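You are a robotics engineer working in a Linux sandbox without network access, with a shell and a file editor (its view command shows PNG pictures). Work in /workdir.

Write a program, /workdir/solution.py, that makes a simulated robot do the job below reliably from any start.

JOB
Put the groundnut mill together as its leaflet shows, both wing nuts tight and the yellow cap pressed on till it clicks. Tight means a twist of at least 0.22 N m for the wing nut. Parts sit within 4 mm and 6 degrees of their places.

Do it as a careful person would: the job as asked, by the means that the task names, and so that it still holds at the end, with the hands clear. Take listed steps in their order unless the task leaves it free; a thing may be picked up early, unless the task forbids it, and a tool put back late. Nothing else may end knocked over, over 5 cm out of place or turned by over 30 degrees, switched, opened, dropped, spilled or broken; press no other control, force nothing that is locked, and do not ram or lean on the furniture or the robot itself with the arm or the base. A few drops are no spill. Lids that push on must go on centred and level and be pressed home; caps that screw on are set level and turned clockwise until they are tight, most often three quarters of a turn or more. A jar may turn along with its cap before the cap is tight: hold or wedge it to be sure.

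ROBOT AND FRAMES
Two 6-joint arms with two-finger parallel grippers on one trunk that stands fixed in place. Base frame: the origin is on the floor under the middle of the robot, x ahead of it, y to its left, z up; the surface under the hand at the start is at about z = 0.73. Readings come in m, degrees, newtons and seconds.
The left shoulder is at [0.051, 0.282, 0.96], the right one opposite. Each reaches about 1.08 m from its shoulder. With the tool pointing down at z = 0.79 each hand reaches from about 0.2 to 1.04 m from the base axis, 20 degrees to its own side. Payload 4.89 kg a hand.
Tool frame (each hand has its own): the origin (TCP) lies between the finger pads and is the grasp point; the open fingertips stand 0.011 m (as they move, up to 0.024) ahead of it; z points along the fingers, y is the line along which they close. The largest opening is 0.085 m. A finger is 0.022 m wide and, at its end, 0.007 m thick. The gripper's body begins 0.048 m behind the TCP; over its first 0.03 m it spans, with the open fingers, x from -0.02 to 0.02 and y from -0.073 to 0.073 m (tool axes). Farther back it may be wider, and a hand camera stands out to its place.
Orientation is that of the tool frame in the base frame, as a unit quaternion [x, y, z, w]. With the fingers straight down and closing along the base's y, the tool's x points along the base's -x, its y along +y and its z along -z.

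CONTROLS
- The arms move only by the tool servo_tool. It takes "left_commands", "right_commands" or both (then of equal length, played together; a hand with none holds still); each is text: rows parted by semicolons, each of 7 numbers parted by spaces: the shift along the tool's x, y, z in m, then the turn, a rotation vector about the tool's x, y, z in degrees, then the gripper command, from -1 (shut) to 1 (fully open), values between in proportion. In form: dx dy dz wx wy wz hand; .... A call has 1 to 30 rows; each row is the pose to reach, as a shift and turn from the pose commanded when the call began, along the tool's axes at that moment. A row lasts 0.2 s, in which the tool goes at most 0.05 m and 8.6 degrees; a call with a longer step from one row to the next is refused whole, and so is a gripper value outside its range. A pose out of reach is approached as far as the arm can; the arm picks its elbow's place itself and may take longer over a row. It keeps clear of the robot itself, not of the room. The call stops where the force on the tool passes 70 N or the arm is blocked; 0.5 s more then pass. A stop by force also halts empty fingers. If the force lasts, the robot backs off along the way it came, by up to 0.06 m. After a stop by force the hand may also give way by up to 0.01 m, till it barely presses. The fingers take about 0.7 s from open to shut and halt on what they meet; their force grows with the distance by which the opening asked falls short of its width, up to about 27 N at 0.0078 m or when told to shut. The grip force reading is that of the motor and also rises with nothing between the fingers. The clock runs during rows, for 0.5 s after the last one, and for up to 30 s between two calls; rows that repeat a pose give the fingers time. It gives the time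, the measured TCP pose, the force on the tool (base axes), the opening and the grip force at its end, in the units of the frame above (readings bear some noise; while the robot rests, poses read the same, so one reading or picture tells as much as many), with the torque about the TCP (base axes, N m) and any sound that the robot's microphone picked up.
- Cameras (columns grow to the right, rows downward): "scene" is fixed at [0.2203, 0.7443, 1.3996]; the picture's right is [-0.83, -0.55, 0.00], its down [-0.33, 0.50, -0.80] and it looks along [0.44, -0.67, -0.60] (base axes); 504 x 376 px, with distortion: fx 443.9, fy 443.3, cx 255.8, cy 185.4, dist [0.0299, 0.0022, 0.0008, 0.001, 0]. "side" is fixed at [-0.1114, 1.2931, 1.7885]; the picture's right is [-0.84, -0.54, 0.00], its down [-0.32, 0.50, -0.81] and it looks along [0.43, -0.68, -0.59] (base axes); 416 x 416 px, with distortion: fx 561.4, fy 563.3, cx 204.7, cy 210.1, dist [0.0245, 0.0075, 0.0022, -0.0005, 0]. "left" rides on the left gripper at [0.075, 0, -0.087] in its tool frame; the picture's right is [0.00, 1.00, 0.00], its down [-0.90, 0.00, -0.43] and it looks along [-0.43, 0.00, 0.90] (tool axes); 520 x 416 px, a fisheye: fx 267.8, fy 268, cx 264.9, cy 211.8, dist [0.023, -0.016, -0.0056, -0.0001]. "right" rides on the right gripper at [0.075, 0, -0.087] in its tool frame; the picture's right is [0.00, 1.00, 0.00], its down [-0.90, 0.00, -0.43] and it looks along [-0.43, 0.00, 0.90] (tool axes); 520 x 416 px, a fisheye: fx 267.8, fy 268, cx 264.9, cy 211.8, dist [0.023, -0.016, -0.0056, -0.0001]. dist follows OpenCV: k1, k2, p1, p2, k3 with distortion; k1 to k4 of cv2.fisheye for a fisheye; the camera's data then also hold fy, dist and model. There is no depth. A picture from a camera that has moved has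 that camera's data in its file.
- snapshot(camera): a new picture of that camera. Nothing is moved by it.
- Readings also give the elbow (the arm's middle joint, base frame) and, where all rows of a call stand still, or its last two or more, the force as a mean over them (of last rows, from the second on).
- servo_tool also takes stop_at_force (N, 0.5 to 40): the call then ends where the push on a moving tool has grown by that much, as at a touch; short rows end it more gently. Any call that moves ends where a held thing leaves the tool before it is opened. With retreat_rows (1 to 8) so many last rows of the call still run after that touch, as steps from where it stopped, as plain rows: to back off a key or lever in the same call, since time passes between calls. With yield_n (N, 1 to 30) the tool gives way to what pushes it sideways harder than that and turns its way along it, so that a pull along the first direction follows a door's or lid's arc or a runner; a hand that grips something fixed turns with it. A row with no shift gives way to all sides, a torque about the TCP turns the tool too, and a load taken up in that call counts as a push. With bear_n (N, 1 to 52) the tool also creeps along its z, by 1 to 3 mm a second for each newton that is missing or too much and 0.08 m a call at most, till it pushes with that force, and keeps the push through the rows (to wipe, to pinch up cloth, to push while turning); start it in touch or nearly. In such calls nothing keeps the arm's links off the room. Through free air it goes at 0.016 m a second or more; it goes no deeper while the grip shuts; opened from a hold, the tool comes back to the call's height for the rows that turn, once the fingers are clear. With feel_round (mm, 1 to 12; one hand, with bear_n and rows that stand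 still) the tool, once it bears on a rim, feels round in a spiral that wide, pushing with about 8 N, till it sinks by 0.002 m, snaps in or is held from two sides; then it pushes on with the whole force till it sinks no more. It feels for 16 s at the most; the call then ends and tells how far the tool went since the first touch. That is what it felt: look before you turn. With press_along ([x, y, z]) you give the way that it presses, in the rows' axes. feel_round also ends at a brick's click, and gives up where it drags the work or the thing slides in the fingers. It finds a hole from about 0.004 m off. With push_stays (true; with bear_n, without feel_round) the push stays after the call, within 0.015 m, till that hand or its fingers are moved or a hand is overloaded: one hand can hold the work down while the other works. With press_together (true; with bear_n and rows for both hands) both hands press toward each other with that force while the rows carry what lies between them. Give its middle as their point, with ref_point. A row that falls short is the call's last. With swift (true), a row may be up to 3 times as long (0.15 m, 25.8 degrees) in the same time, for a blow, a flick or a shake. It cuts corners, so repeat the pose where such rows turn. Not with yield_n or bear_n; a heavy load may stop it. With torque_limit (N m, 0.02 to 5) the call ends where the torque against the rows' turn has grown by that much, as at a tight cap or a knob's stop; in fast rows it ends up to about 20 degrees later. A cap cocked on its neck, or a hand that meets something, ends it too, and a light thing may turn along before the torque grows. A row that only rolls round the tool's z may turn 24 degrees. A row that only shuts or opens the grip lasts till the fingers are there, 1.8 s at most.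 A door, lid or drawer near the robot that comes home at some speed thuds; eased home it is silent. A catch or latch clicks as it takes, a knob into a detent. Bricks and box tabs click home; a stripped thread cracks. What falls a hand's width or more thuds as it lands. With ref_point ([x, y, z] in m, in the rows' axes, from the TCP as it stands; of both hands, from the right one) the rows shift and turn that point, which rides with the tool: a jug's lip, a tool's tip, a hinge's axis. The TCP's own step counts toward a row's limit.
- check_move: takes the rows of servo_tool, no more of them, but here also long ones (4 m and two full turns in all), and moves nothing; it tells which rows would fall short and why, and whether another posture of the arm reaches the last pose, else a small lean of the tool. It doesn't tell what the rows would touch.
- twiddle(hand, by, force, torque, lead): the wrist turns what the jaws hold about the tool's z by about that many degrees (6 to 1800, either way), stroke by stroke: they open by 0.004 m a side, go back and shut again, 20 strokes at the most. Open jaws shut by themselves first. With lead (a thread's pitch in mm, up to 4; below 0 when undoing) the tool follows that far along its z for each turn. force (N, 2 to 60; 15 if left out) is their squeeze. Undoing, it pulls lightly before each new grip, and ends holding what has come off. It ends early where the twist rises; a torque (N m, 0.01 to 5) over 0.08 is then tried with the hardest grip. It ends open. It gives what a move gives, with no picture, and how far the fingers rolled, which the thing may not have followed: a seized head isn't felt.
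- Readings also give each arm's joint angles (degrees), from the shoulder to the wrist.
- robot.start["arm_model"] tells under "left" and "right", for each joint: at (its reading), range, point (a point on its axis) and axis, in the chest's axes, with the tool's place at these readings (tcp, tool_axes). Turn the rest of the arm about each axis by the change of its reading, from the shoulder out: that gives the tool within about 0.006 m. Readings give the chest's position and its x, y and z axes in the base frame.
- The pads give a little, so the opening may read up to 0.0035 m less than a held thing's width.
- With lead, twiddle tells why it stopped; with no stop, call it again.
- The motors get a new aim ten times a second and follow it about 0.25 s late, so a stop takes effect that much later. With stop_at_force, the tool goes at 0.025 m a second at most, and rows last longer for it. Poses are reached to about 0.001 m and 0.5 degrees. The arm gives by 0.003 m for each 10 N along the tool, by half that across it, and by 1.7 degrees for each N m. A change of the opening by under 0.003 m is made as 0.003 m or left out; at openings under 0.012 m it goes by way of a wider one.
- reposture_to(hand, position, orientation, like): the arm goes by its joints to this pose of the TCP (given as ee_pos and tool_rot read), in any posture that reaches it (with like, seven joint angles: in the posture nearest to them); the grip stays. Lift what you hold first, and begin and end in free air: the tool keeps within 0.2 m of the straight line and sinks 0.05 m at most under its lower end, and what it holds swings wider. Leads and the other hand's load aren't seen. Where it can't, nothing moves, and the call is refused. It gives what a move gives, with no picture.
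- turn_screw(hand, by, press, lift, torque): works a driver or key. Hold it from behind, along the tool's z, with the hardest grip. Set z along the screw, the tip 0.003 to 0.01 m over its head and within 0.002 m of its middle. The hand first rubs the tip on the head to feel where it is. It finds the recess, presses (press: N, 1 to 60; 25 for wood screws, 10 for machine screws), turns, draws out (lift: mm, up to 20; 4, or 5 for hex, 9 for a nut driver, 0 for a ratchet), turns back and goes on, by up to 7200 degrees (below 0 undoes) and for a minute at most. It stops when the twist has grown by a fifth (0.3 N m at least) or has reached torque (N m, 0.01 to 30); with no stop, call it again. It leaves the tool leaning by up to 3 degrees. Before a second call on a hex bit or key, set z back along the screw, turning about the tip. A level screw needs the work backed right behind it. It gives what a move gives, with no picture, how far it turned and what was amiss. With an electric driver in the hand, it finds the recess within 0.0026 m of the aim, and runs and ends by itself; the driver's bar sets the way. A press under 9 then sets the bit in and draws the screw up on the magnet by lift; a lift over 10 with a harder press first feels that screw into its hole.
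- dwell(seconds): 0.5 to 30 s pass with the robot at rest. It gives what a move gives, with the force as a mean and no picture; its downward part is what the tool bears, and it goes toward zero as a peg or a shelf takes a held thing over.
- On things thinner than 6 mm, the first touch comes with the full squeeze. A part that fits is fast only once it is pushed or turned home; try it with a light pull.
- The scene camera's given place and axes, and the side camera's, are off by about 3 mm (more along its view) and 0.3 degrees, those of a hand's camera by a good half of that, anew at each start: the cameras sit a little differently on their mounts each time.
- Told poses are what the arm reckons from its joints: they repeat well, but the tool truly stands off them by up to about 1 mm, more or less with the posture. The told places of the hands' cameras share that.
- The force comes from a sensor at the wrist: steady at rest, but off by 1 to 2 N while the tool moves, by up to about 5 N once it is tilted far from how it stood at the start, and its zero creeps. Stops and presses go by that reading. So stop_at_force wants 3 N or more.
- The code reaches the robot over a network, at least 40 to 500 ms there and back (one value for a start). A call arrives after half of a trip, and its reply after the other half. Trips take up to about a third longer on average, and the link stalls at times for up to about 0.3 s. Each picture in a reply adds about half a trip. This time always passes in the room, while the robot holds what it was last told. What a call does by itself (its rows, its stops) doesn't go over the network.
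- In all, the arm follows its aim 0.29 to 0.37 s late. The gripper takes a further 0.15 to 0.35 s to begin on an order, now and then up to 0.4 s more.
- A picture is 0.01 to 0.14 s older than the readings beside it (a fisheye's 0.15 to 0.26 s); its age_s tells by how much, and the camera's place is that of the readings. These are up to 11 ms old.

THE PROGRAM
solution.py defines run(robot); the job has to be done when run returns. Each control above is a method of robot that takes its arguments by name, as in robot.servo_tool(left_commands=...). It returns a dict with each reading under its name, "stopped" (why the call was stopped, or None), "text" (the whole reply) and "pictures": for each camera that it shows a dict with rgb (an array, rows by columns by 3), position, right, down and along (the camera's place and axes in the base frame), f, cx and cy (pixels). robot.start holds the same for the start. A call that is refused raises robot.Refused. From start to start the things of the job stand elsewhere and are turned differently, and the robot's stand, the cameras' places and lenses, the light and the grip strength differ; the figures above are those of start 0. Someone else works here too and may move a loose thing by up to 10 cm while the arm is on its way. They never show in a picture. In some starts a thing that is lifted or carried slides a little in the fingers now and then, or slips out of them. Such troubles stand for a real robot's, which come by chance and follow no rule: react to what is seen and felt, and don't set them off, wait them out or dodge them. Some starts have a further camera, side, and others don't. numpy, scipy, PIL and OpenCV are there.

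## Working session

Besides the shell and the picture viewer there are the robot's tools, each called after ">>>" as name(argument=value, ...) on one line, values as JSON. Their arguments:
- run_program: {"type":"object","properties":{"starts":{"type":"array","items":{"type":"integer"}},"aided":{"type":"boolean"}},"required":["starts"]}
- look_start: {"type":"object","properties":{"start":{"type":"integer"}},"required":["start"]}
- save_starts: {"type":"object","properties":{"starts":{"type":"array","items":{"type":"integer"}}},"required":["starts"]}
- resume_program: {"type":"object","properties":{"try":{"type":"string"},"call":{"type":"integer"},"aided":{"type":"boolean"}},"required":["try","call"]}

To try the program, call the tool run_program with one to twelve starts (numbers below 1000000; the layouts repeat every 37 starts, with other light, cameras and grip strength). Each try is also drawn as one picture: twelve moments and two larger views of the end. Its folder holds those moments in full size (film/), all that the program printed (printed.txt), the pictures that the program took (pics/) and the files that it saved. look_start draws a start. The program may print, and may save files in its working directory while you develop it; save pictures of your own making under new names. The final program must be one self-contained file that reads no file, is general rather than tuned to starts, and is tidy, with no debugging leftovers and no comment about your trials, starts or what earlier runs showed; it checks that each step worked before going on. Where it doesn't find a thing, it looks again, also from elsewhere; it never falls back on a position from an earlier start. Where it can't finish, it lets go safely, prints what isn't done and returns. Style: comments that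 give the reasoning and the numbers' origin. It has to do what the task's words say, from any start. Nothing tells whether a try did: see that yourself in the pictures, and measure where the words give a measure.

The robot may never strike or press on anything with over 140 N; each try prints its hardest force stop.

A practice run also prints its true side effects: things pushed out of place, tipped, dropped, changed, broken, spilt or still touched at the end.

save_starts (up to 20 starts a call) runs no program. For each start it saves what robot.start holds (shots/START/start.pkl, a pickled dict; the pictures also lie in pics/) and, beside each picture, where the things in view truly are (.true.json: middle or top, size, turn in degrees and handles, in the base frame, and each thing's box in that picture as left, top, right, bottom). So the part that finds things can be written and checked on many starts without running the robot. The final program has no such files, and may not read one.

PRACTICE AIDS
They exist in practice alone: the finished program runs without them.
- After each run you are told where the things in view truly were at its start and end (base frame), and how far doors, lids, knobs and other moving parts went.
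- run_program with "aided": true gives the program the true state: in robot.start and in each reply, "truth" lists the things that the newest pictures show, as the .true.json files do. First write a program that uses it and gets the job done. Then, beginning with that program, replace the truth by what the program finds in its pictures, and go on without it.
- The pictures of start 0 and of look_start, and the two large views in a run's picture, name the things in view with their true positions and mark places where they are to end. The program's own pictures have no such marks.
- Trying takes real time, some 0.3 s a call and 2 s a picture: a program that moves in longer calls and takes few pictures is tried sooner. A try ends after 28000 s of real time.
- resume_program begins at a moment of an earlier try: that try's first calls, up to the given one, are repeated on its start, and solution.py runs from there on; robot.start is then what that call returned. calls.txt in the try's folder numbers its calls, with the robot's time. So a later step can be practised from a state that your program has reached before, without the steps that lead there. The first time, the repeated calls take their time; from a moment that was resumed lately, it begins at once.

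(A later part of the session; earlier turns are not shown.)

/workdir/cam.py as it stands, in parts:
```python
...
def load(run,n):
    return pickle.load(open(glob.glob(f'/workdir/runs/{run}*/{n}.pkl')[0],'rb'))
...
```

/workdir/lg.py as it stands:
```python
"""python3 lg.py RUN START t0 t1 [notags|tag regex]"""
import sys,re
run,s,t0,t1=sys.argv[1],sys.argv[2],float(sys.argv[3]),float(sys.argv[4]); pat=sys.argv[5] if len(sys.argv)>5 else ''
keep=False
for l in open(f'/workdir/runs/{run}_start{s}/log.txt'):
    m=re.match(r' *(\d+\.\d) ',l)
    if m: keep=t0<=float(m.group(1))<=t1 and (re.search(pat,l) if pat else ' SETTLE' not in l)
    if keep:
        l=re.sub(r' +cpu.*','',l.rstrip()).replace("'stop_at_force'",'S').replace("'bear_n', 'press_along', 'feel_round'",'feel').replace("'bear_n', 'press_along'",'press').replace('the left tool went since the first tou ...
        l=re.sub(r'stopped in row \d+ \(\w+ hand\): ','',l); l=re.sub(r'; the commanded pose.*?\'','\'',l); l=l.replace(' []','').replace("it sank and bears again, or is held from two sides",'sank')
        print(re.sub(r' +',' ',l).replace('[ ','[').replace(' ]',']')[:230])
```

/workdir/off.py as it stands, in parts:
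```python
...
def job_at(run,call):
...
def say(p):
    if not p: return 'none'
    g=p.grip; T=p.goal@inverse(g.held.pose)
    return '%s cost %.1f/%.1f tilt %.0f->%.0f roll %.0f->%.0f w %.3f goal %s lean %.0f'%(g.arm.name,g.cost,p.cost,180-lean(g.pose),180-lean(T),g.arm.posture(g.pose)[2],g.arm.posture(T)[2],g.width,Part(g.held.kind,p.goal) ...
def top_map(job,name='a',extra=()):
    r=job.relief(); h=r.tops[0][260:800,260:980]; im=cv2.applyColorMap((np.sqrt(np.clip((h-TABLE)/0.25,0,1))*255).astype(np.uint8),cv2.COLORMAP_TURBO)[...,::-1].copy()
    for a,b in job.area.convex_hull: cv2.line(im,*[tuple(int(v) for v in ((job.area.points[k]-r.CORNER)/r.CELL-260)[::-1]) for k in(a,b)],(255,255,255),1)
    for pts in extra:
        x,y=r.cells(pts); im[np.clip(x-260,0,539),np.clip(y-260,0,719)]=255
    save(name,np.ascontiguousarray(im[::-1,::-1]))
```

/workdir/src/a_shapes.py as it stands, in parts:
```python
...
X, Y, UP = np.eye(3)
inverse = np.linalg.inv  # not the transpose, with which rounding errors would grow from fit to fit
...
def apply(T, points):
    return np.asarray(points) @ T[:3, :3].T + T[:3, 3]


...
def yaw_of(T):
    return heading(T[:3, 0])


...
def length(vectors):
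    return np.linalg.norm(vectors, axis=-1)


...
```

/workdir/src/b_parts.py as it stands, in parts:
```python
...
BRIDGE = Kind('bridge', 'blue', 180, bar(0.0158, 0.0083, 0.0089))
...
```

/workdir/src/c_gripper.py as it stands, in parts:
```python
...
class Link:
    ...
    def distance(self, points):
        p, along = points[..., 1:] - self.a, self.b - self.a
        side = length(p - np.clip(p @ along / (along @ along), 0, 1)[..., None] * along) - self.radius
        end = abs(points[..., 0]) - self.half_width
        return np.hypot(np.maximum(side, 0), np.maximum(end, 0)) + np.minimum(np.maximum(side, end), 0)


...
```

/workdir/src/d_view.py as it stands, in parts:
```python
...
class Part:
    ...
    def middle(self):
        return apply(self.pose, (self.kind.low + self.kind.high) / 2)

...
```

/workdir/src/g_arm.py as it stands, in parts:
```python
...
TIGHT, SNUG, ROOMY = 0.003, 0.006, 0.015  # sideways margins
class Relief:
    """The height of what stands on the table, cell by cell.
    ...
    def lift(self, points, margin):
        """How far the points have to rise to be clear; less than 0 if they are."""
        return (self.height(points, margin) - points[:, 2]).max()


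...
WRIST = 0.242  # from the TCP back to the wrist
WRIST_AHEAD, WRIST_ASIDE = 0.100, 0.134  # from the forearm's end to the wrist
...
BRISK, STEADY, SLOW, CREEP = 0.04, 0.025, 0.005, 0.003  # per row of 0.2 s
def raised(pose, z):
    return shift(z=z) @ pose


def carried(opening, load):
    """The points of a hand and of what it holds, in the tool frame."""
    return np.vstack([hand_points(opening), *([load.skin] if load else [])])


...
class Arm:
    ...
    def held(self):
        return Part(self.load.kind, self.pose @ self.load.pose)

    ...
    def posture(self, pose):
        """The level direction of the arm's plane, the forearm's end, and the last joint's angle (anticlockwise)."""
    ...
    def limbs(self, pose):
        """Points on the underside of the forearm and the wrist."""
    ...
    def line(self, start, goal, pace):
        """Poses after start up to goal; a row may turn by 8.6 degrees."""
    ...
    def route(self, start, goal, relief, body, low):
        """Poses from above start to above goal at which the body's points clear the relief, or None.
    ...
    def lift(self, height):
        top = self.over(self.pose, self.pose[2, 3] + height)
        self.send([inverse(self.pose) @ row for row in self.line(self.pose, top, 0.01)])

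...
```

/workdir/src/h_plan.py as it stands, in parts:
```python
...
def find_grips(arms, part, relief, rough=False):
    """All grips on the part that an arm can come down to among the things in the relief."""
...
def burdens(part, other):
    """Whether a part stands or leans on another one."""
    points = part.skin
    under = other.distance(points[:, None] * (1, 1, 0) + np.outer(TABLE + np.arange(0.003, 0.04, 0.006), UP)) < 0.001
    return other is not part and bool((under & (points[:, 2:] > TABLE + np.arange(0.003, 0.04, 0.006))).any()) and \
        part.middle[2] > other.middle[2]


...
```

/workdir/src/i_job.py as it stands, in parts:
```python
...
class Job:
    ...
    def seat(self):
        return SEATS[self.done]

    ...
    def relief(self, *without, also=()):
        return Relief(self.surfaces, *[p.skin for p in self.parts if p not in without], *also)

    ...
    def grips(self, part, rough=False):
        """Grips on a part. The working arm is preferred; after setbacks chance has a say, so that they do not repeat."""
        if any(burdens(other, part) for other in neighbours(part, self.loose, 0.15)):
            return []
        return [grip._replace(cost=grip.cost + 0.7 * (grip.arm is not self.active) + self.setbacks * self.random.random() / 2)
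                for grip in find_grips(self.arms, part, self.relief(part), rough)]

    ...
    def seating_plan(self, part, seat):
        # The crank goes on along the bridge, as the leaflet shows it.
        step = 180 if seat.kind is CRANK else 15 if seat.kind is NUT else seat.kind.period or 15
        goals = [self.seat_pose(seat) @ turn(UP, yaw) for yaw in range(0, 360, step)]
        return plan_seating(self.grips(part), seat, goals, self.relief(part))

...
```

```bash
cd /workdir && python3 lg.py 033 32 1500 1640 | cut -c1-200; python3 lg.py 033 32 880 1000 'PLAN|REFIT|RETRY|STEP|SEATED'
```

```text
1502.5 . 669 l 11 [0.7121 0.0634 0.9975] roll -95.1 tilt 0.2 w 0.0850 F [1.0, -0.4, 0.4] tw 0.02
1502.5 MILL base [0.7122 0.0636 0.8232] sup 0.51 moved [-0.4 -0.1 0.] rot [0. 0. -0.2] ERR [-0.8 -0.4 0.2] yaw 0.5 tilt 0/0.0 [150, 151]
1502.5 REFIT spindle [0.7125 0.0639 0.8514] sup 0.51 moved [0.2 -0.2 0.] rot [0. 0. -0.2] ERR [-0.5 -0.1 -0.6] yaw 1.8 tilt 0/0.0 [150, 151]
1502.5 SEATED wing nut [0.7155 0.1321 0.9048] sup 0.58 moved [0.3 0.5 -8.3] rot [0. 0. 119.5] ERR [-0.5 0.1 -1.2] yaw -0.0 tilt 0/0.0 colour 0.483 [150, 151]
1502.5 STEP 670 advance 14 crank
1502.5 PLAN crank [0.5504 -0.1088 0.759] left cost 0.0/0.0 tilt 0->0 roll 29->29 rise 0.000 goal [0.7125 0.0639 0.924]
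1509.7 . 671 l 19 [0.5539 -0.0677 0.9972] roll 29.4 tilt 0.2 w 0.0384 F [0.1, -0.3, 0.4] tw 0.01
1512.5 . 672 l 10 [0.5535 -0.0669 0.798] roll 29.3 tilt 0.2 w 0.0384 F [0.3, 0.1, 0.4] tw 0.01
1512.5 REFIT crank [0.5507 -0.1104 0.759] sup 0.60 moved [0.3 -1.6 0.] rot [0. 0. -0.3] ERR [0.7 -0.4 0.] yaw -0.4 tilt 0/0.0 [152]
1514.7 . 674 l 6 [0.5538 -0.0687 0.7978] roll 29.4 tilt 0.2 w 0.0384 F [-0.1, 0.4, 0.6] tw 0.02
1517.5 . 675 l 10 [0.5541 -0.0691 0.7627] roll 29.0 tilt 0.2 w 0.0384 F [0.2, 0.3, 0.5] tw 0.01 [S]
1519.6 . 676 l 4 [0.5542 -0.0691 0.7628] roll 29.0 tilt 0.3 w 0.0256 F [0.2, 0.9, 1.1] tw 0.01
1521.3 . 677 l 4 [0.554 -0.0689 0.7748] roll 29.1 tilt 0.5 w 0.0256 F [0.5, -0.1, -1.1] tw 0.05
1527.1 . 678 l 25 [0.7119 0.0653 0.996] roll 28.8 tilt 0.3 w 0.0256 F [0.5, 0.1, -1.3] tw 0.01
1528.5 . 679 l 3 [0.7129 0.064 0.9928] roll 28.8 tilt 0.3 w 0.0256 F [-0.1, 0.1, -0.9] tw 0.03
1528.5 LOAD crank [0.7203 0.0229 0.9898] sup 0.58 moved [0.1 -0.1 -0.7] rot [-0. 0.2 0.1] ERR [-0.7 -0.1 0.8] yaw -0.2 tilt 0/0.3 why 0.59 [153]
1528.5 TARGET base [0.7113 0.0633 0.8232] sup 0.62 moved [-0.9 -0.3 0.] rot [0. 0. -0.3] ERR [-1.7 -0.7 0.2] yaw 0.2 tilt 0/0.0 [153]
1530.7 . 681 l 6 [0.713 0.0641 0.9929] roll 29.0 tilt 0.5 w 0.0256 F [0.0, 0.4, -0.8] tw 0.03
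1532.9 . 682 l 7 [0.7131 0.0641 0.9779] roll 28.4 tilt 0.2 w 0.0256 F [0.5, 0.0, -0.9] tw 0.01 [S]
1535.5 . 683 l 11 [0.7131 0.0639 0.9577] roll 28.9 tilt 0.1 w 0.0256 F [0.8, 0.1, 1.1] tw 0.01 [S] ['F']
1535.5 LOWERED foot 0.1956 through 0.197
1537.0 . 684 l 4 [0.7132 0.064 0.9577] roll 22.9 tilt 0.2 w 0.0256 F [0.5, 0.1, 0.9] tw 0.02
1538.8 . 685 l 5 [0.7132 0.0637 0.9578] roll 8.6 tilt 0.1 w 0.0256 F [-0.1, -0.1, 0.5] tw -0.01
1540.4 . 686 l 4 [0.7131 0.0638 0.9577] roll 15.6 tilt 0.4 w 0.0256 F [0.1, 0.0, 0.9] tw 0.03
1542.3 . 687 l 4 [0.7132 0.0638 0.9578] roll 15.4 tilt 0.3 w 0.0380 F [0.3, 0.0, 0.5] tw 0.03
1543.7 . 688 l 3 [0.713 0.0639 0.9829] roll 15.4 tilt 0.3 w 0.0380 F [0.5, 0.0, 0.0] tw 0.05
1545.5 . 689 l 5 [0.7129 0.0639 1.0269] roll 15.4 tilt 0.4 w 0.0380 F [0.5, 0.0, 0.0] tw 0.04
1548.9 . 690 l 13 [0.7118 0.0632 1.0269] roll 84.7 tilt 0.2 w 0.0848 F [0.1, -0.5, 0.3] tw 0.04
1552.0 . 692 l 11 [0.7121 0.0634 1.0268] roll -95.1 tilt 0.1 w 0.0848 F [0.3, 0.2, 0.2] tw 0.04
1552.0 MILL base [0.7126 0.0637 0.8232] sup 0.47 moved [0.4 0.1 0.] rot [0. 0. -0.] ERR [-0.4 -0.3 0.2] yaw 0.5 tilt 0/0.0 [154, 155]
1552.0 REFIT spindle [0.7125 0.0627 0.8514] sup 0.41 moved [-0.3 -1.3 0.] rot [0. 0. -0.3] ERR [-0.5 -1.3 -0.6] yaw -2.0 tilt 0/0.0 [154, 155]
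1552.0 SEATED crank [0.7112 0.0206 0.954] sup 0.49 moved [0.8 -0.4 1.] rot [0. 0. 1.2] ERR [0.2 0.6 2.] yaw 0.3 tilt 3/0.0 colour 0.8928 [154, 155]
1552.0 STEP 693 advance 15 cap
1552.0 PLAN cap [0.6674 -0.1571 0.7386] left cost 0.0/0.0 tilt 0->0 roll 64->60 rise 0.000 goal [0.7125 0.0627 0.946]
1559.5 . 694 l 23 [0.6682 -0.1569 1.0264] roll 64.2 tilt 0.2 w 0.0340 F [0.7, 0.1, 0.6] tw 0.04
1562.7 . 695 l 12 [0.6675 -0.1576 0.7919] roll 64.3 tilt 0.2 w 0.0336 F [0.2, 0.7, 0.8] tw 0.01
1562.7 REFIT cap [0.6678 -0.1583 0.7386] sup 0.72 moved [0.3 -1.1 0.] rot [0. 0. 0.] [156]
1564.9 . 697 l 6 [0.6674 -0.1585 0.7921] roll 64.7 tilt 0.3 w 0.0340 F [-0.3, 0.0, 0.4] tw 0.03
1567.7 . 698 l 10 [0.6676 -0.1584 0.7568] roll 64.3 tilt 0.1 w 0.0336 F [0.1, 0.0, 0.9] tw 0.02 [S]
1569.8 . 699 l 4 [0.6676 -0.1584 0.7568] roll 64.3 tilt 0.1 w 0.0216 F [0.2, 0.0, 0.7] tw 0.02
1571.7 . 700 l 5 [0.6678 -0.1584 0.7815] roll 64.3 tilt 0.1 w 0.0216 F [0.0, 0.1, 0.3] tw 0.04
1578.5 . 701 l 30 [0.7118 0.0632 0.991] roll 60.1 tilt 0.3 w 0.0216 F [0.3, 0.2, 0.3] tw 0.05
1579.8 . 702 l 3 [0.7129 0.0623 0.9872] roll 60.1 tilt 0.3 w 0.0216 F [0.4, 0.2, 0.5] tw 0.02
1579.8 LOAD cap [0.7136 0.0628 0.9682] sup 0.57 moved [-0.7 -0. 0.8] rot [0. -0.3 0.] why 0.57 [157]
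1579.8 TARGET base [0.7118 0.0627 0.8232] sup 0.62 moved [-0.8 -1. 0.] rot [0. 0. 0.] ERR [-1.2 -1.3 0.2] yaw 0.5 tilt 0/0.0 [157]
1582.0 . 704 l 6 [0.7111 0.062 0.988] roll 60.6 tilt 0.3 w 0.0216 F [0.1, 0.5, 0.5] tw 0.02
1585.0 . 705 l 9 [0.7124 0.0624 0.9718] roll 60.1 tilt 0.3 w 0.0216 F [0.6, 0.6, 1.2] tw 0.02 [S] ['F']
1585.0 LOWERED foot 0.2142 through 0.219
1586.9 . 706 l 4 [0.7124 0.0624 0.9718] roll 60.1 tilt 0.3 w 0.0340 F [0.5, 0.5, 0.5] tw 0.03
1588.3 . 707 l 3 [0.7123 0.0623 0.9965] roll 60.1 tilt 0.3 w 0.0340 F [0.2, -0.1, 0.2] tw 0.04
1590.1 . 708 l 5 [0.712 0.0622 1.0276] roll 60.1 tilt 0.3 w 0.0340 F [0.2, 0.4, 0.0] tw 0.03
1593.1 . 709 l 8 [0.7128 0.0635 1.0267] roll 85.0 tilt 0.1 w 0.0850 F [0.5, 0.5, -0.3] tw 0.03
1596.2 . 711 l 11 [0.7128 0.0635 1.0268] roll -94.9 tilt 0.2 w 0.0850 F [0.5, 0.0, -0.3] tw 0.03
1596.2 MILL base [0.7125 0.0637 0.8232] sup 0.44 moved [-0.1 0. 0.] rot [0. 0. 0.] ERR [-0.5 -0.3 0.2] yaw 0.5 tilt 0/0.0 [158, 159]
1596.2 REFIT spindle [0.711 0.0646 0.8514] sup 0.31 moved [-1.4 1.9 0.] rot [0. 0. -0.8] ERR [-1. 1.6 -0.6] yaw -10.8 tilt 0/0.0 [158, 159]
1596.2 SEATED cap [0.7127 0.0622 0.9522] sup 0.74 moved [1.7 -2.4 -2.4] rot [0. 0. -0.] colour 0.9483 [158, 159]
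1596.2 STEP 712 advance 15 cap
1599.6 . 713 l 6 [0.7113 0.0647 1.0267] roll -90.0 tilt 0.1 w 0.0000 F [0.2, 0.1, 0.6] tw 0.02
1601.1 . 714 l 4 [0.7105 0.0641 0.9949] roll -89.9 tilt 0.1 w 0.0000 F [0.6, 0.1, 0.9] tw 0.02
1602.9 . 715 l 9 [0.711 0.0644 0.987] roll -90.0 tilt 0.1 w 0.0000 F [0.2, -0.1, 1.8] tw 0.03 [S] ['F']
1605.7 . 716 l 10 [0.7118 0.0648 0.9858] roll -90.2 tilt 0.5 w 0.0000 F [-2.8, 1.8, 23.9] tw 0.04 [press] ['heard: snap']
1605.7 PRESSED clicked True top 0.2319
1607.4 . 717 l 5 [0.7109 0.0643 1.0134] roll -90.1 tilt 0.3 w 0.0000 F [0.0, 0.0, 0.2] tw 0.04
1609.5 . 718 l 6 [0.7106 0.0643 1.0795] roll -90.1 tilt 0.3 w 0.0000 F [0.4, 0.0, 0.1] tw 0.05
1616.2 . 719 l 25 [0.45 0.5003 1.0807] roll -31.4 tilt 0.2 w 0.0850 F [0.3, 0.0, 0.4] tw 0.03
1616.2 END
 883.1 REFIT spindle [0.713 0.0638 0.8514] sup 0.49 moved [-0.1 0. 0.] rot [0. 0. -1.9] ERR [0. -0.2 -0.6] yaw -1.2 tilt 0/0.0 [106, 107]
 883.1 SEATED spacer [0.7163 0.1319 0.8497] sup 0.61 moved [0.1 -0.7 -2.2] rot [0. 0. 0.] ERR [0.3 -0.1 -3.3] tilt 0/0.0 colour 0.609 [106, 107]
 883.1 STEP 383 advance 11 bridge
 883.1 PLAN wing nut [0.4778 -0.0733 0.7387] right cost 0.0/0.4 tilt 0->0 roll 6->13 rise 0.000 goal [0.645 -0.085 0.73]
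 892.4 REFIT wing nut [0.4796 -0.0729 0.7387] sup 0.49 moved [1.7 0.4 0.] rot [0. 0. 0.4] ERR [0.6 0.1 -0.3] yaw 0.3 tilt 0/0.0 [108]
 910.3 STEP 394 advance 11 bridge
 910.3 RETRY why there is no way to take the bridge
 910.3 STEP 394 recover 11 bridge
 989.3 STEP 446 advance 11 bridge
 989.3 PLAN bridge [0.4744 0.0552 0.7356] left cost 0.1/0.2 tilt 0->0 roll -61->-74 rise 0.000 goal [0.7118 0.0643 0.885]
```

View /workdir/runs/033_start32/film.png

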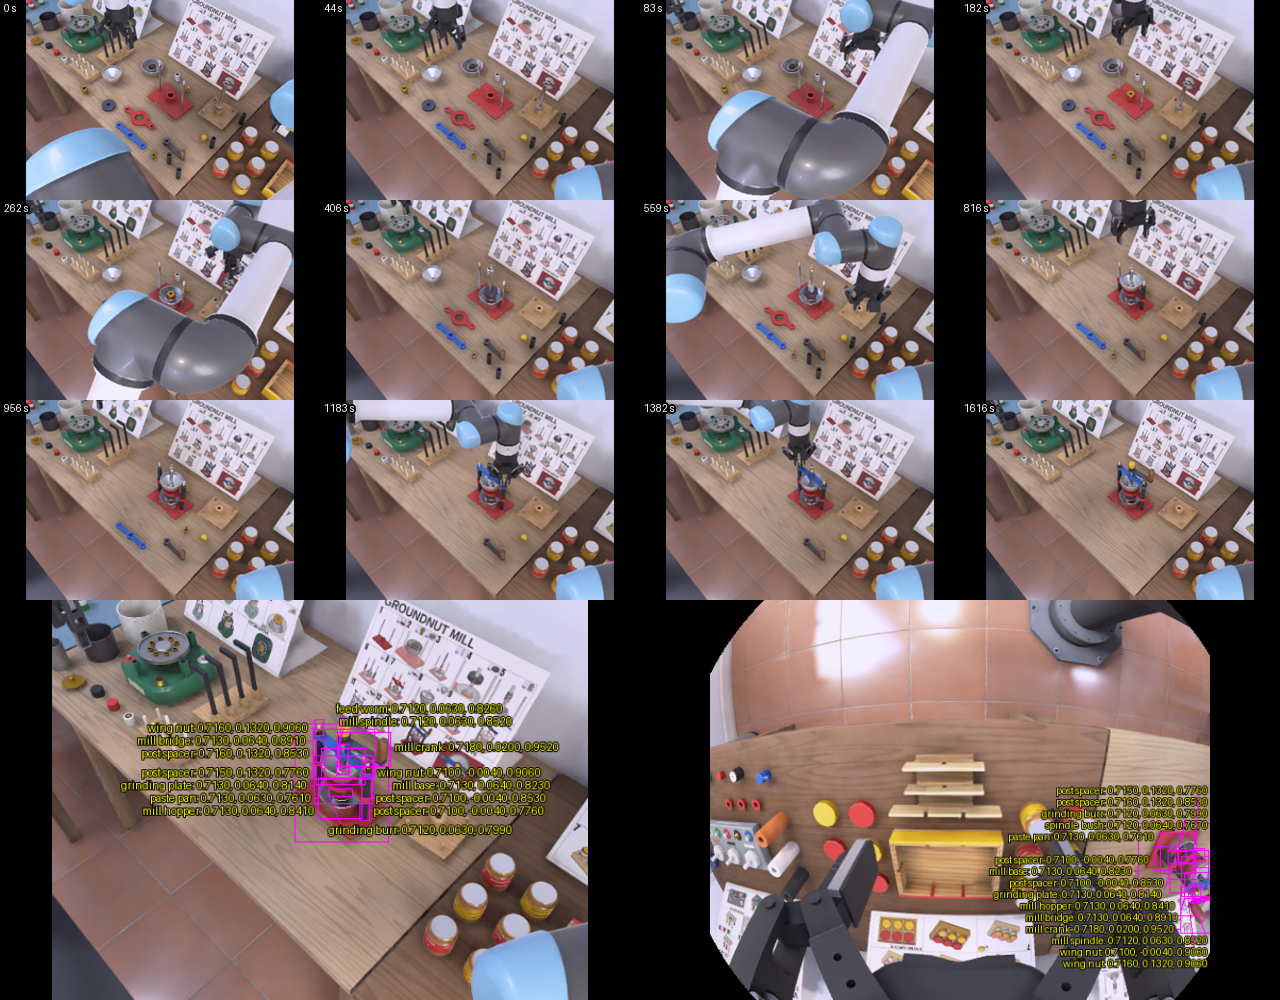

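```bash
cd /workdir && cat > t_k3.py <<'E'
import pickle,sys,glob
for d in sorted(glob.glob('runs/033_*')+glob.glob('runs/028_*')):
    vs=sorted(glob.glob(d+'/v*.pkl'))[-7:]
    out=[]
    for f in vs:
        t=pickle.load(open(f,'rb'))['truth']
        g=lambda n:[x for x in t if x['name']==n]
        c,s,b=g('mill crank'),g('mill spindle'),g('mill base')
        if c and b: out.append('%s c%+.0f/t%d s%+.0f'%(f[-7:-4],(c[0]['yaw']-b[0]['yaw']+90)%180-90,c[0]['tilt'],((s[0]['yaw']-b[0]['yaw']+30)%60-30) if s else 99))
    print(d[5:],' | '.join(out))
E
python3 t_k3.py
```

```text
028_start10 136 c-16/t0 s-17 | 137 c-1/t3 s-1 | 138 c-1/t3 s-1 | 139 c-1/t3 s-1 | 140 c-1/t3 s-1 | 141 c-1/t3 s-1 | 142 c-1/t3 s-1
028_start11 138 c+0/t3 s+0 | 139 c+0/t3 s+0 | 140 c+0/t3 s+0 | 141 c+0/t3 s+0 | 142 c+0/t3 s+0 | 143 c+0/t3 s+0 | 144 c+0/t3 s+0
028_start12 425 c+66/t0 s+1 | 426 c+66/t0 s+1 | 427 c+66/t0 s+1 | 428 c+66/t0 s+1 | 429 c+66/t0 s+1 | 430 c+66/t0 s+1 | 431 c+66/t0 s+1
028_start17 157 c-18/t0 s-17 | 158 c+0/t2 s+0 | 159 c+0/t2 s+0 | 160 c+0/t2 s+0 | 161 c+0/t2 s+0 | 162 c+0/t2 s+0 | 163 c+0/t2 s+0
028_start19 181 c+30/t0 s+27 | 182 c+30/t0 s+27 | 183 c+30/t0 s+27 | 184 c+30/t0 s+27 | 185 c+30/t0 s+27 | 186 c+30/t0 s+27 | 187 c+30/t0 s+27
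028_start33 192 c+24/t0 s-30 | 193 c+24/t0 s-30 | 194 c+24/t0 s-30 | 195 c+24/t0 s-30 | 196 c+24/t0 s-30 | 197 c+24/t0 s-30 | 198 c+24/t0 s-30
028_start7 171 c+0/t0 s-1 | 172 c-1/t2 s-1 | 173 c-1/t2 s-1 | 174 c-1/t2 s-1 | 175 c-1/t2 s-1 | 176 c-1/t2 s-1 | 177 c-1/t2 s-1
028_start9 335 c+30/t0 s-3 | 336 c+30/t0 s-3 | 337 c+30/t0 s-3 | 338 c+30/t0 s-3 | 339 c+30/t0 s-3 | 340 c+30/t0 s-3 | 341 c+30/t0 s-3
033_start14 116 c+0/t0 s+0 | 117 c+0/t2 s+0 | 118 c+0/t2 s+0 | 119 c+0/t2 s+0 | 120 c+0/t2 s+0 | 121 c+0/t2 s+0 | 122 c+0/t2 s+0
033_start24 100 c+1/t0 s-1 | 101 c+1/t3 s+1 | 102 c+1/t3 s+1 | 103 c+1/t3 s+1 | 104 c+1/t3 s+1 | 105 c+1/t3 s+1 | 106 c+1/t3 s+1
033_start27 119 c+3/t0 s+0 | 120 c+0/t2 s+0 | 121 c+0/t2 s+0 | 122 c+0/t2 s+0 | 123 c+0/t2 s+0 | 124 c+0/t3 s+0 | 125 c+0/t3 s+0
033_start28 152 c+21/t0 s+17 | 153 c+1/t2 s+1 | 154 c+1/t2 s+1 | 155 c+1/t2 s+1 | 156 c+1/t2 s+1 | 157 c+1/t2 s+1 | 158 c+1/t2 s+1
033_start30 122 c+8/t0 s+3 | 123 c+1/t3 s+2 | 124 c+1/t3 s+2 | 125 c+1/t3 s+2 | 126 c+1/t3 s+2 | 127 c+2/t3 s+2 | 128 c+2/t3 s+2
033_start31 090 c+5/t0 s+2 | 091 c+1/t3 s+1 | 092 c+1/t3 s+1 | 093 c+1/t3 s+1 | 094 c+1/t3 s+1 | 095 c+1/t3 s+1 | 096 c+1/t3 s+1
033_start32 153 c+14/t0 s+12 | 154 c+1/t3 s+2 | 155 c+1/t3 s+2 | 156 c+1/t3 s+2 | 157 c+10/t3 s+10 | 158 c+10/t3 s+10 | 159 c+10/t3 s+10
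033_start35 146 c+0/t0 s-1 | 147 c+0/t3 s+0 | 148 c+0/t3 s+0 | 149 c+0/t3 s+0 | 150 c+0/t3 s+0 | 151 c+0/t3 s+0 | 152 c+0/t3 s+0
```

```bash
cd /workdir && cat off.py && grep -n "^70[0-2]\b\|^ *70[0-2]" runs/033_start32/calls.txt | cut -c1-400
```

```text
"""offline Job from a checkpoint"""
from dev import *
def job_at(run,call):
    S=pickle.load(open(f'/workdir/runs/{run}/states.pkl','rb'))[call]
    arms,parts={n:Arm.__new__(Arm) for n in('left','right')},{}
    def thaw(o):
        if isinstance(o,tuple) and o and isinstance(o[0],str):
            if o[0]=='#kind': return BYNAME[o[1]]
            if o[0]=='#arm': return arms[o[1]]
            p=parts.setdefault(o[1],Part(BYNAME[o[2]],o[3])); p.studied=o[4]; return p
        return type(o)(thaw(x) for x in o) if isinstance(o,(list,set)) else o
    for d in S['arms']: vars(arms[d['name']]).update({k:thaw(v) for k,v in d.items()})
    job=Job.__new__(Job); vars(job).update({k:thaw(v) for k,v in S['job'].items()}); return job
def staging(job,part,keep=()):
    return plan_staging(job.grips(part,rough=True),part,job.relief(part),job.relief(part,also=[*keep,*job.future_mill()]),job.area)
def say(p):
    if not p: return 'none'
    g=p.grip; T=p.goal@inverse(g.held.pose)
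    return '%s cost %.1f/%.1f tilt %.0f->%.0f roll %.0f->%.0f w %.3f goal %s lean %.0f'%(g.arm.name,g.cost,p.cost,180-lean(g.pose),180-lean(T),g.arm.posture(g.pose)[2],g.arm.posture(T)[2],g.width,Part(g.held.kind,p.goal).middle,lean(p.goal))
def top_map(job,name='a',extra=()):
    r=job.relief(); h=r.tops[0][260:800,260:980]; im=cv2.applyColorMap((np.sqrt(np.clip((h-TABLE)/0.25,0,1))*255).astype(np.uint8),cv2.COLORMAP_TURBO)[...,::-1].copy()
    for a,b in job.area.convex_hull: cv2.line(im,*[tuple(int(v) for v in ((job.area.points[k]-r.CORNER)/r.CELL-260)[::-1]) for k in(a,b)],(255,255,255),1)
    for pts in extra:
        x,y=r.cells(pts); im[np.clip(x-260,0,539),np.clip(y-260,0,719)]=255
    save(name,np.ascontiguousarray(im[::-1,::-1]))
700:700 1571.7 s servo_tool
701:701 1578.5 s servo_tool
702:702 1579.8 s servo_tool
```

```bash
cd /workdir && cat > t_k4.py <<'E'
from off import *
job=job_at('033_start32',693)
cap=job.loose[0]; seat=job.seat
plan=job.seating_plan(cap,seat); print(say(plan))
g=plan.grip; arm=g.arm; job.loose.remove(cap); relief=job.relief()
above=seat.entries[0]+0.008-seat.z
goal=raised(plan.goal,above)@inverse(g.held.pose)
body=carried(g.width,g.held)
poses=arm.route(g.pose,goal,relief,body,True)
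crank=job.mill[-1]
for p in poses: print(p[:3,3].round(3),'roll %.0f'%arm.posture(p)[2],'crank dist %.3f'%crank.distance(apply(p,body)).min())
rows=[r for a,b in itertools.pairwise(poses) for r in arm.line(a,b,STEADY)]
print(len(rows),[round(float(crank.distance(apply(p,body)).min()),3) for p in rows])
print([round(float(crank.distance(arm.limbs(p)).min()),3) for p in rows])
E
python3 t_k4.py
```

```text
left cost 0.0/0.0 tilt 0->0 roll 64->60 w 0.022 goal [0.7125 0.0627 0.9546] lean 0
[ 0.667 -0.157  0.782] roll 64 crank dist 0.085
[ 0.658 -0.138  0.782] roll 64 crank dist 0.067
[ 0.648 -0.119  0.782] roll 64 crank dist 0.051
[ 0.639 -0.099  0.782] roll 64 crank dist 0.041
[ 0.629 -0.08   0.782] roll 63 crank dist 0.039
[ 0.62  -0.061  0.782] roll 63 crank dist 0.037
[ 0.61  -0.041  0.782] roll 63 crank dist 0.043
[ 0.6   -0.022  0.782] roll 62 crank dist 0.052
[ 0.591 -0.003  0.782] roll 62 crank dist 0.062
[0.581 0.017 0.782] roll 61 crank dist 0.071
[0.572 0.036 0.782] roll 61 crank dist 0.077
[0.562 0.055 0.782] roll 60 crank dist 0.087
[0.581 0.056 0.782] roll 60 crank dist 0.070
[0.6   0.057 0.805] roll 60 crank dist 0.047
[0.619 0.058 0.907] roll 60 crank dist 0.042
[0.637 0.059 0.934] roll 60 crank dist 0.036
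[0.656 0.06  0.979] roll 60 crank dist 0.029
[0.675 0.061 0.991] roll 60 crank dist 0.027
[0.694 0.062 0.991] roll 60 crank dist 0.023
[0.713 0.063 0.991] roll 60 crank dist 0.023
26 [0.067, 0.051, 0.041, 0.039, 0.037, 0.043, 0.052, 0.062, 0.071, 0.077, 0.087, 0.07, 0.058, 0.047, 0.044, 0.04, 0.037, 0.042, 0.042, 0.037, 0.036, 0.034, 0.029, 0.027, 0.023, 0.023]
[0.029, 0.049, 0.048, 0.043, 0.038, 0.042, 0.052, 0.062, 0.075, 0.084, 0.093, 0.074, 0.067, 0.063, 0.072, 0.077, 0.081, 0.089, 0.101, 0.107, 0.116, 0.131, 0.148, 0.156, 0.155, 0.156]
```

```bash
cd /workdir && cat >> t_k4.py <<'E'
L=arm.limbs(g.pose); d=crank.distance(L); k=d.argmin(); print('at grip',d[k],L[k],'end',arm.posture(g.pose)[1],'wrist',apply(g.pose,-WRIST*UP))
ahead,end,_=arm.posture(g.pose); print('w1',end-arm.side*WRIST_ASIDE*np.cross(UP,ahead),'knob',apply(crank.pose,(0.0855,0,0.058)))
print([ (m,relief.lift(L,m)) for m in (TIGHT,SNUG,ROOMY)])
E
python3 t_k4.py | tail -3; python3 - <<'E'
import pickle,glob
f=sorted(glob.glob('/workdir/shots/*/start.pkl'))[0]; s=pickle.load(open(f,'rb')); print(s['arm_model']['left'])
E
```

```text
at grip 0.007111530653549025 [ 0.6902 -0.0199  0.9689] end [0.6604 0.0099 0.9989] wrist [ 0.6674 -0.1571  0.9989]
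w1 [ 0.5848 -0.1008  0.9989] knob [ 0.7081 -0.0227  0.982 ]
[(0.003, np.float64(-0.05354113735505828)), (0.006, np.float64(-0.05354113735505828)), (0.015, np.float64(0.013058858639509618))]
{'at': [3.65, 18.52, 0.0, 83.88, 102.39, 89.97, 3.65], 'range': [[-170.0, 170.0], [-95.0, 112.0], [0.0, 0.0], [2.0, 164.0], [-66.0, 273.0], [-170.0, 170.0], [-175.0, 175.0]], 'point': [[0.06, 0.42, 0.0], [0.0512, 0.2823, 0.0], [0.0512, 0.2823, 0.0], [0.1943, 0.4044, 0.403], [0.5764, 0.3801, 0.3188], [0.5683, 0.2533, 0.3188], [0.6681, 0.2469, 0.2187]], 'axis': [[0.0, 0.0, -1.0], [0.0636, 0.998, 0.0], [0.0, 0.0, 0.0], [0.0636, 0.998, 0.0], [-0.0636, -0.998, 0.0], [0.998, -0.0636, -0.0002], [0.0003, 0.0005, 1.0]], 'slides': [False, False, False, False, False, False, False], 'tcp': [0.668, 0.2468, 0.0767], 'tool_axes': [[-1.0, 0.0, 0.0003], [0.0, 1.0, -0.0005], [-0.0003, -0.0005, -1.0]]}
```

```bash
cd /workdir && python3 lg.py 033 35 0 3000 'PLAN|RETRY|STEP|REFIT bridge' | awk '/STEP.* 10 spacer/{p=1} p{print} /STEP.* 12 wing/{exit}' | cut -c1-190
```

```text
 660.2 STEP 272 advance 10 spacer
 660.2 PLAN spacer [0.9176 0.0028 0.7619] left cost 2.5/3.5 tilt 15->15 roll 136->110 rise 0.000 goal [0.7897 0.2149 0.82]
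 708.9 STEP 292 advance 11 bridge
 708.9 PLAN bridge [0.5484 0.2029 0.7356] left cost 0.0/0.1 tilt 0->0 roll -85->-48 rise 0.000 goal [0.8262 0.1579 0.885]
 717.9 REFIT bridge [0.5435 0.2055 0.7356] sup 0.10 moved [-4.9 2.7 0.] rot [0. 0. -0.2] ERR [-19.5 88.5 -0.4] yaw -0.5 tilt 0/0.0 [74]
 717.9 RETRY why the bridge is not where it was
 717.9 STEP 295 recover 11 bridge
 806.5 STEP 347 advance 11 bridge
 806.5 PLAN wing nut [0.6673 0.0121 0.7387] right cost 0.0/0.5 tilt 0->0 roll -94->-97 rise 0.000 goal [0.675 0.05 0.73]
 842.0 STEP 358 advance 11 bridge
 842.0 PLAN wing nut [0.675 0.05 0.7387] right cost 0.0/0.7 tilt 0->0 roll 43->46 rise 0.000 goal [0.675 0.005 0.73]
 867.5 STEP 369 advance 11 bridge
 867.5 PLAN wing nut [0.675 0.005 0.7387] right cost 0.0/0.5 tilt 0->0 roll 46->43 rise 0.000 goal [0.675 0.05 0.73]
 889.0 STEP 380 advance 11 bridge
 889.0 RETRY why there is no way to put the bridge in
 889.0 STEP 380 recover 11 bridge
 976.2 STEP 433 advance 11 bridge
 976.2 PLAN bridge [0.5617 0.1172 0.7356] left cost 0.1/0.2 tilt 0->0 roll -76->-47 rise 0.000 goal [0.8264 0.1579 0.885]
 992.1 PLAN bridge [0.5617 0.1172 0.7356] left cost 0.4/0.6 tilt 0->0 roll 104->133 rise 0.000 goal [0.8262 0.1573 0.885]
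1004.1 REFIT bridge [0.5627 0.1171 0.7356] sup 0.70 moved [1. -0.1 0.] rot [0. 0. -0.1] ERR [-0.3 0.1 -0.4] yaw -0.4 tilt 0/0.0 [128]
1047.9 STEP 462 advance 12 wing nut
```

```bash
cd /workdir && cat > t_k5.py <<'E'
from off import *
job=job_at('033_start32',394)
b=[p for p in job.loose if p.kind is BRIDGE][0]
print(b.middle,yaw_of(b.pose),[(p.kind.name,p.middle.round(3)) for p in job.loose])
print(len(job.grips(b)),len(find_grips(job.arms,b,job.relief(b))),len(find_grips(job.arms,b,Relief(*[p.skin for p in job.parts if p is not b]))))
S=job.surfaces; k=length(S[:,:2]-b.middle[:2])<0.08; print(k.sum(),S[k][:12])
print([burdens(o,b) for o in job.loose])
top_map(job)
E
python3 t_k5.py
```

```text
[0.4744 0.0552 0.7356] 91.88628004873559 [('bridge', array([0.474, 0.055, 0.736])), ('crank', array([ 0.55 , -0.109,  0.759])), ('cap', array([ 0.667, -0.157,  0.739])), ('wing nut', array([0.813, 0.049, 0.739])), ('wing nut', array([ 0.645, -0.085,  0.739]))]
0 0 28
8 [[0.5044 0.0735 0.7475]
 [0.5085 0.0707 0.7451]
 [0.4964 0.0735 0.7475]
 [0.5005 0.0707 0.7451]
 [0.5004 0.0775 0.7475]
 [0.5045 0.0747 0.7451]
 [0.5004 0.0695 0.7475]
 [0.5045 0.0667 0.7451]]
[False, False, False, False, False]
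```

```bash
cd /workdir && cat src/f_stereo.py src/e_find.py
```

```text
def stereo_points(near, far):
    """Points on the surfaces that two views show, the second taken a little further along x.

    Both are mapped onto the table's plane, where a thing's height turns into a shift along x.
    """
    pixel = 0.0015
    plane = grid(near.eye * (1, 1, 0) + (-0.3, -0.5, TABLE), near.eye * (1, 1, 0) + (0.65, 0.5, TABLE), pixel)[:, :, 0].swapaxes(0, 1)
    images, masks = zip(*[(sample(v.rgb, p).astype(np.uint8), sample(v.unscreened, p) > 0.99)
                          for v in (near, far) for p in [v.project(plane)]])
    matcher = cv2.StereoSGBM_create(-24, 96, 5, P1=400, P2=2400, disp12MaxDiff=1, uniquenessRatio=15,
                                    speckleWindowSize=60, speckleRange=1)
    pad = ((0, 0), (72, 24), (0, 0))
    disparity = matcher.compute(*[np.pad(image, pad) for image in images])[:, 72:-24] / 16
    # Only where the picture changes along x is the shift measured rather than guessed.
    contrast = length(cv2.Sobel(images[0], cv2.CV_32F, 1, 0)) / 14
    rows, columns = np.nonzero(masks[0] & (disparity > 0.5) & (contrast > 3))
    seen = masks[1][rows, np.maximum(columns - disparity[rows, columns].astype(int), 0)]
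    rows, columns = rows[seen], columns[seen]
    base = length(far.eye - near.eye)
    return near.eye + (plane[rows, columns] - near.eye) * (base / (base + pixel * disparity[rows, columns]))[:, None]


def map_surfaces(views):
    """Points, one per 6 mm cell, of all that rises from the table and that two pairs of views agree on."""
    clouds = [stereo_points(near, far) for near, far in zip(views[::2], views[1::2])]
    clouds = [c[c[:, 2] > TABLE + 0.015] for c in clouds]
    clouds = [c[np.unique(c // 0.003, axis=0, return_index=True)[1]] for c in clouds]
    points = np.vstack(clouds)
    votes = sum(cKDTree(c).query(points, k=[3], distance_upper_bound=0.006)[0][:, 0] < 1 for c in clouds)
    points = points[votes >= 2]
    points = points[np.unique(points // 0.006, axis=0, return_index=True)[1]]
    return points[cKDTree(points).query(points, k=[7], distance_upper_bound=0.015)[0][:, 0] < 1]  # a few stray points are noise


# ---------------------------------------------------------------------------------- finding parts

CELL = 0.003
AREA = grid((0.38, -0.40, TABLE), (1.13, 0.66, TABLE), CELL)[:, :, 0]  # all that the two hands can reach of the table
LEVELS = np.arange(0.004, 0.085, 0.007)
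BOARD = 0.012  # the top of the plate, the bridge and the spindle's holder, on which a part may stand


def colour_volume(views):
    """For each level and cell over the table, the share of the views that show each colour there."""
    total = np.zeros((len(LEVELS), *AREA.shape[:2], len(COLOURS) + 1), np.float32)
    for view in views:
        for level, z in zip(total, LEVELS):
            level += sample(view.colours, view.project(AREA + z * UP))
    return total[..., :-1] / np.maximum(total[..., -1:], 2)


def rested(kind, turned, floor=TABLE):
    """The pose with the given turn at which a kind rests on a floor, its middle over the origin."""
    T = turned @ shift(*-(kind.low + kind.high) / 2)
    return shift(z=floor - apply(T, kind.rim_points)[:, 2].min()) @ T


@functools.cache
def templates(kind, rest):
    """For each turn of one way to rest: the pose, and per level +weights inside the shape, -weights round it."""
    standing = abs(kind.rests[rest][2, 2]) > 0.99
    span = kind.period * (kind.period > 60) if standing else 360
    out = []
    for yaw in np.arange(0, max(span, 1), 10 if length(kind.high - kind.low) > 0.1 else 20):
        pose = rested(kind, turn(UP, yaw) @ kind.rests[rest], TABLE + BOARD * (kind is SPINDLE and standing))
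        shape = Part(kind if rest else kind.coloured, pose)
        half = CELL * np.ceil(abs(apply(pose, kind.rim_points)[:, :2]).max(0) / CELL + 4.5) + 1e-6
        plan = grid(np.r_[-half, TABLE], np.r_[half, TABLE], CELL)[:, :, 0]
        inside = {k: ndimage.binary_fill_holes(shape.distance(plan + z * UP) < 0.0012) for k, z in enumerate(LEVELS)}
        inside = {k: s for k, s in inside.items() if s.any()}
        rings = {k: ndimage.binary_dilation(s, iterations=3) & ~ndimage.binary_dilation(s) for k, s in inside.items()}
        sizes = [sum(map(np.sum, masks.values())) for masks in (inside, rings)]
        out.append((pose, {k: inside[k] / sizes[0] - rings[k] / sizes[1] for k in inside}))
    return out


def candidates(kind, rest, volume, count):
    """The places at which the kind's colour fills its shape best and lacks most round it."""
    volume = np.ascontiguousarray(volume[..., COLOURS.index(kind.colour)])
    poses, weights = zip(*templates(kind, rest))
    merits = np.array([sum(cv2.filter2D(volume[k], -1, w) for k, w in levels.items()) for levels in weights])
    merit = merits.max(0)
    peaks = np.argwhere((merit == ndimage.maximum_filter(merit, 11)) & (merit > 0.12))
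    peaks = sorted(map(tuple, peaks), key=lambda cell: -merit[cell])[:count]
    return [(merit[cell], Part(kind, shift(*AREA[cell][:2]) @ poses[merits[:, cell[0], cell[1]].argmax()])) for cell in peaks]


def best_views(part, views, count):
    """The nearest views that show the part's middle."""
    seen = [v for v in views if sample(v.unscreened, v.project(part.middle[None, None]))[0, 0] > 0.5]
    return sorted(seen, key=lambda v: length(v.eye - part.middle))[:count]


def rest_frame(part):
    """Level axes at the part's middle, x along its axis if it lies."""
    return shift(*part.middle) @ turn(UP, heading(part.pose[:3, 2]))


def end_for_end(part):
    return part.pose @ shift(z=part.kind.height) @ DOWN


def is_standing(part):
    return abs(part.pose[2, 2]) > 0.97


def rest_play(part, size):
    """How a resting part may be off: a standing one stays plumb, a lying one may lean on something."""
    degrees = 1200 * size * min(2, 0.1 / length(part.kind.high - part.kind.low))
    if is_standing(part):
        return size, size, 0, 0, 0, degrees * (part.kind.period > 0)
    return size, size, size, 0, degrees, degrees


def colour_share(part, views, others=()):
    """The share of the part's body that has its colour in the views, where no other part explains that colour."""
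    body = part.kind.skin
    if part.pose[2, 2] > 0.97:
        body = body[part.kind.coloured.distance(body) < 0.001]
    body = apply(part.pose, body[::1 + len(body) // 200])
    match = seen = 0
    for view in views:
        colours = sample(view.colours, view.project(body[None]))[0]
        behind = view.eye + (body - view.eye) * ((view.eye[2] - TABLE) / (view.eye[2] - body[:, 2]))[:, None]
        own = np.ones(len(body), bool)
        for other in others:
            if other.kind.colour == part.kind.colour:
                own &= ~other.hides(behind, view.eye)
        match, seen = match + colours[own, COLOURS.index(part.kind.colour)].sum(), seen + colours[:, -1].sum()
    return match / (seen + 1)


def is_shown(part, views, support):
    """Whether a part is really there; edges alone can be matched by chance, and so can colour.

    The spindle's shaft mirrors the table, so that only its shoulders show clear edges.
    """
    return support > SEEN * (0.6 if part.kind is SPINDLE else 1) and colour_share(part, views) > 0.2


def neighbours(part, others, within=0.25):
    return [p for p in others if p is not part and length((p.middle - part.middle)[:2]) < within]


def fit_resting(part, views, others):
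    """Fits a part to far views; where there may be a board under it, it is also tried on that."""
    def fitted(z):
        tried = Part(part.kind, shift(z=z) @ part.pose)
        return fit(tried, views, rest_play(part, 0.003), others, rest_frame(tried)), tried

    def has_board(tried, within):
        return part.kind is SPACER and is_standing(part) or any(other.distance(np.r_[tried.middle[:2], TABLE + BOARD / 2]) < within for other in others)

    support, best = fitted(0)
    if part.kind is not SPINDLE and has_board(part, 0.008):
        high_support, high = fitted(BOARD)
        if high_support > support and has_board(high, 0.001):
            support, best = high_support, high
    part.pose = best.pose
    return support


def find_holder(spindle, views):
    """The support for a holder under a standing spindle, and that holder."""
    tries = [Part(HOLDER, shift(*spindle.pose[:2, 3], TABLE) @ turn(UP, yaw)) for yaw in range(0, 90, 15)]
    return best_fit(tries, best_views(tries[0], views, 4), (0.0007, 0.0007, 0, 0, 0, 4), [spindle])


def look_alikes(part):
    """The poses that far views cannot tell from a toppled part's: end for end, leaning otherwise, or slid along a shaft."""
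    if part.kind is SPINDLE:
        return [pose @ shift(z=z) for pose in (part.pose, end_for_end(part)) for z in np.linspace(-0.04, 0.04, 9)]
    frame = rest_frame(part)
    return [frame @ turn(UP, yaw) @ turn(Y, pitch) @ inverse(frame) @ part.pose for yaw in (0, 180) for pitch in (0, 15, -15)]


def is_still_there(part, views, others):
    near, others, seen = best_views(part, views, 4), neighbours(part, others, 0.15), Part(part.kind, part.pose)
    if len(near) < 2 or fit(seen, near, rest_play(part, 0.0015), others, rest_frame(part)) < 1.25 * SEEN:
        return False
    return colour_share(seen, near, others) > 0.35 and length(seen.middle - part.middle) < 0.003


def is_covered(part, surfaces):
    """Whether there is some surface over the part: then it is a piece of something taller, or a picture in the leaflet."""
    over = surfaces[length((surfaces - part.middle)[:, :2]) < 0.02]
    return (over[:, 2] > part.skin[:, 2].max() + 0.025).sum() > 5


def plausibility(part, volume, known):
    """Parts are laid out on bare wood, within about 0.35 m of the base."""
    x, y = np.rint((part.middle - AREA[0, 0])[:2] / CELL).astype(int)
    cells = np.s_[max(x - 30, 0):x + 31, max(y - 30, 0):y + 31]
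    away = cKDTree(part.skin[:, :2]).query(AREA[cells][..., :2])[0]
    ring = (away > 0.008) & (away < 0.03)
    for other in neighbours(part, known, 0.15):
        ring &= cKDTree(other.skin[:, :2]).query(AREA[cells][..., :2])[0] > 0.008
    covered = volume[0][cells].max(-1)[ring].sum() / (ring.sum() + 1)
    return -0.3 * covered - sum(max(0, length((part.middle - p.middle)[:2]) - 0.35) for p in known if p.kind is BASE)


def overlaps(part, others):
    most = 0.4 if part.kind is SPINDLE else 0.08  # far views place a fallen spindle only roughly on what it lies across
    return any((other.distance(part.skin) < -0.001).mean() > most for other in neighbours(part, others, 0.15))


def find_parts(kinds, views, known, surfaces, toppled=False, last_seen=(), doubt=lambda part: 0):
    """The best match in the views for each of the kinds; those that nothing matches are left out.

    Spacers are also sought lying, and so is everything if it may have toppled. Real parts score over 0.4
    and chance matches mostly under 0.3; a part that is hidden now keeps the place where it was last seen.
    """
    volume, found = colour_volume(views), []
    for kind in dict.fromkeys(kinds):
        matches, wanted = [(0.3, part, None) for part in last_seen if part.kind is kind], kinds.count(kind)
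        for rest in range(len(kind.rests) if kind is SPACER or toppled else 1):
            for merit, part in candidates(kind, rest, volume, 6 + 2 * wanted):
                near, others = best_views(part, views, 4), neighbours(part, known + found, 0.15)
                covered = kind not in (BASE, PLATE, BRIDGE) and is_covered(part, surfaces)
                if len(near) > 1 and colour_share(part, near, others) > 0.1:
                    score = fit_resting(part, near, others) + 0.4 * merit - 0.05 * (rest > 0) - 0.3 * covered
                    if kind is SPINDLE and not rest and score > 0.2:
                        score += find_holder(part, views)[0] - 0.35  # it can stand nowhere else
                    matches.append((score + plausibility(part, volume, known + found) - doubt(part), part, near))
        for _ in range(wanted):
            scores = [score * (min(1, 0.1 + 1.5 * colour_share(part, near, known + found)) if near else 1)
                      * (not overlaps(part, known + found)) for score, part, near in matches]
            if scores and max(scores) > 0.2:
                found.append(matches.pop(np.argmax(scores))[1])
                found[-1].score = max(scores), sorted(scores)[-2] if len(scores) > 1 else 0  #dbg
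    return found
```

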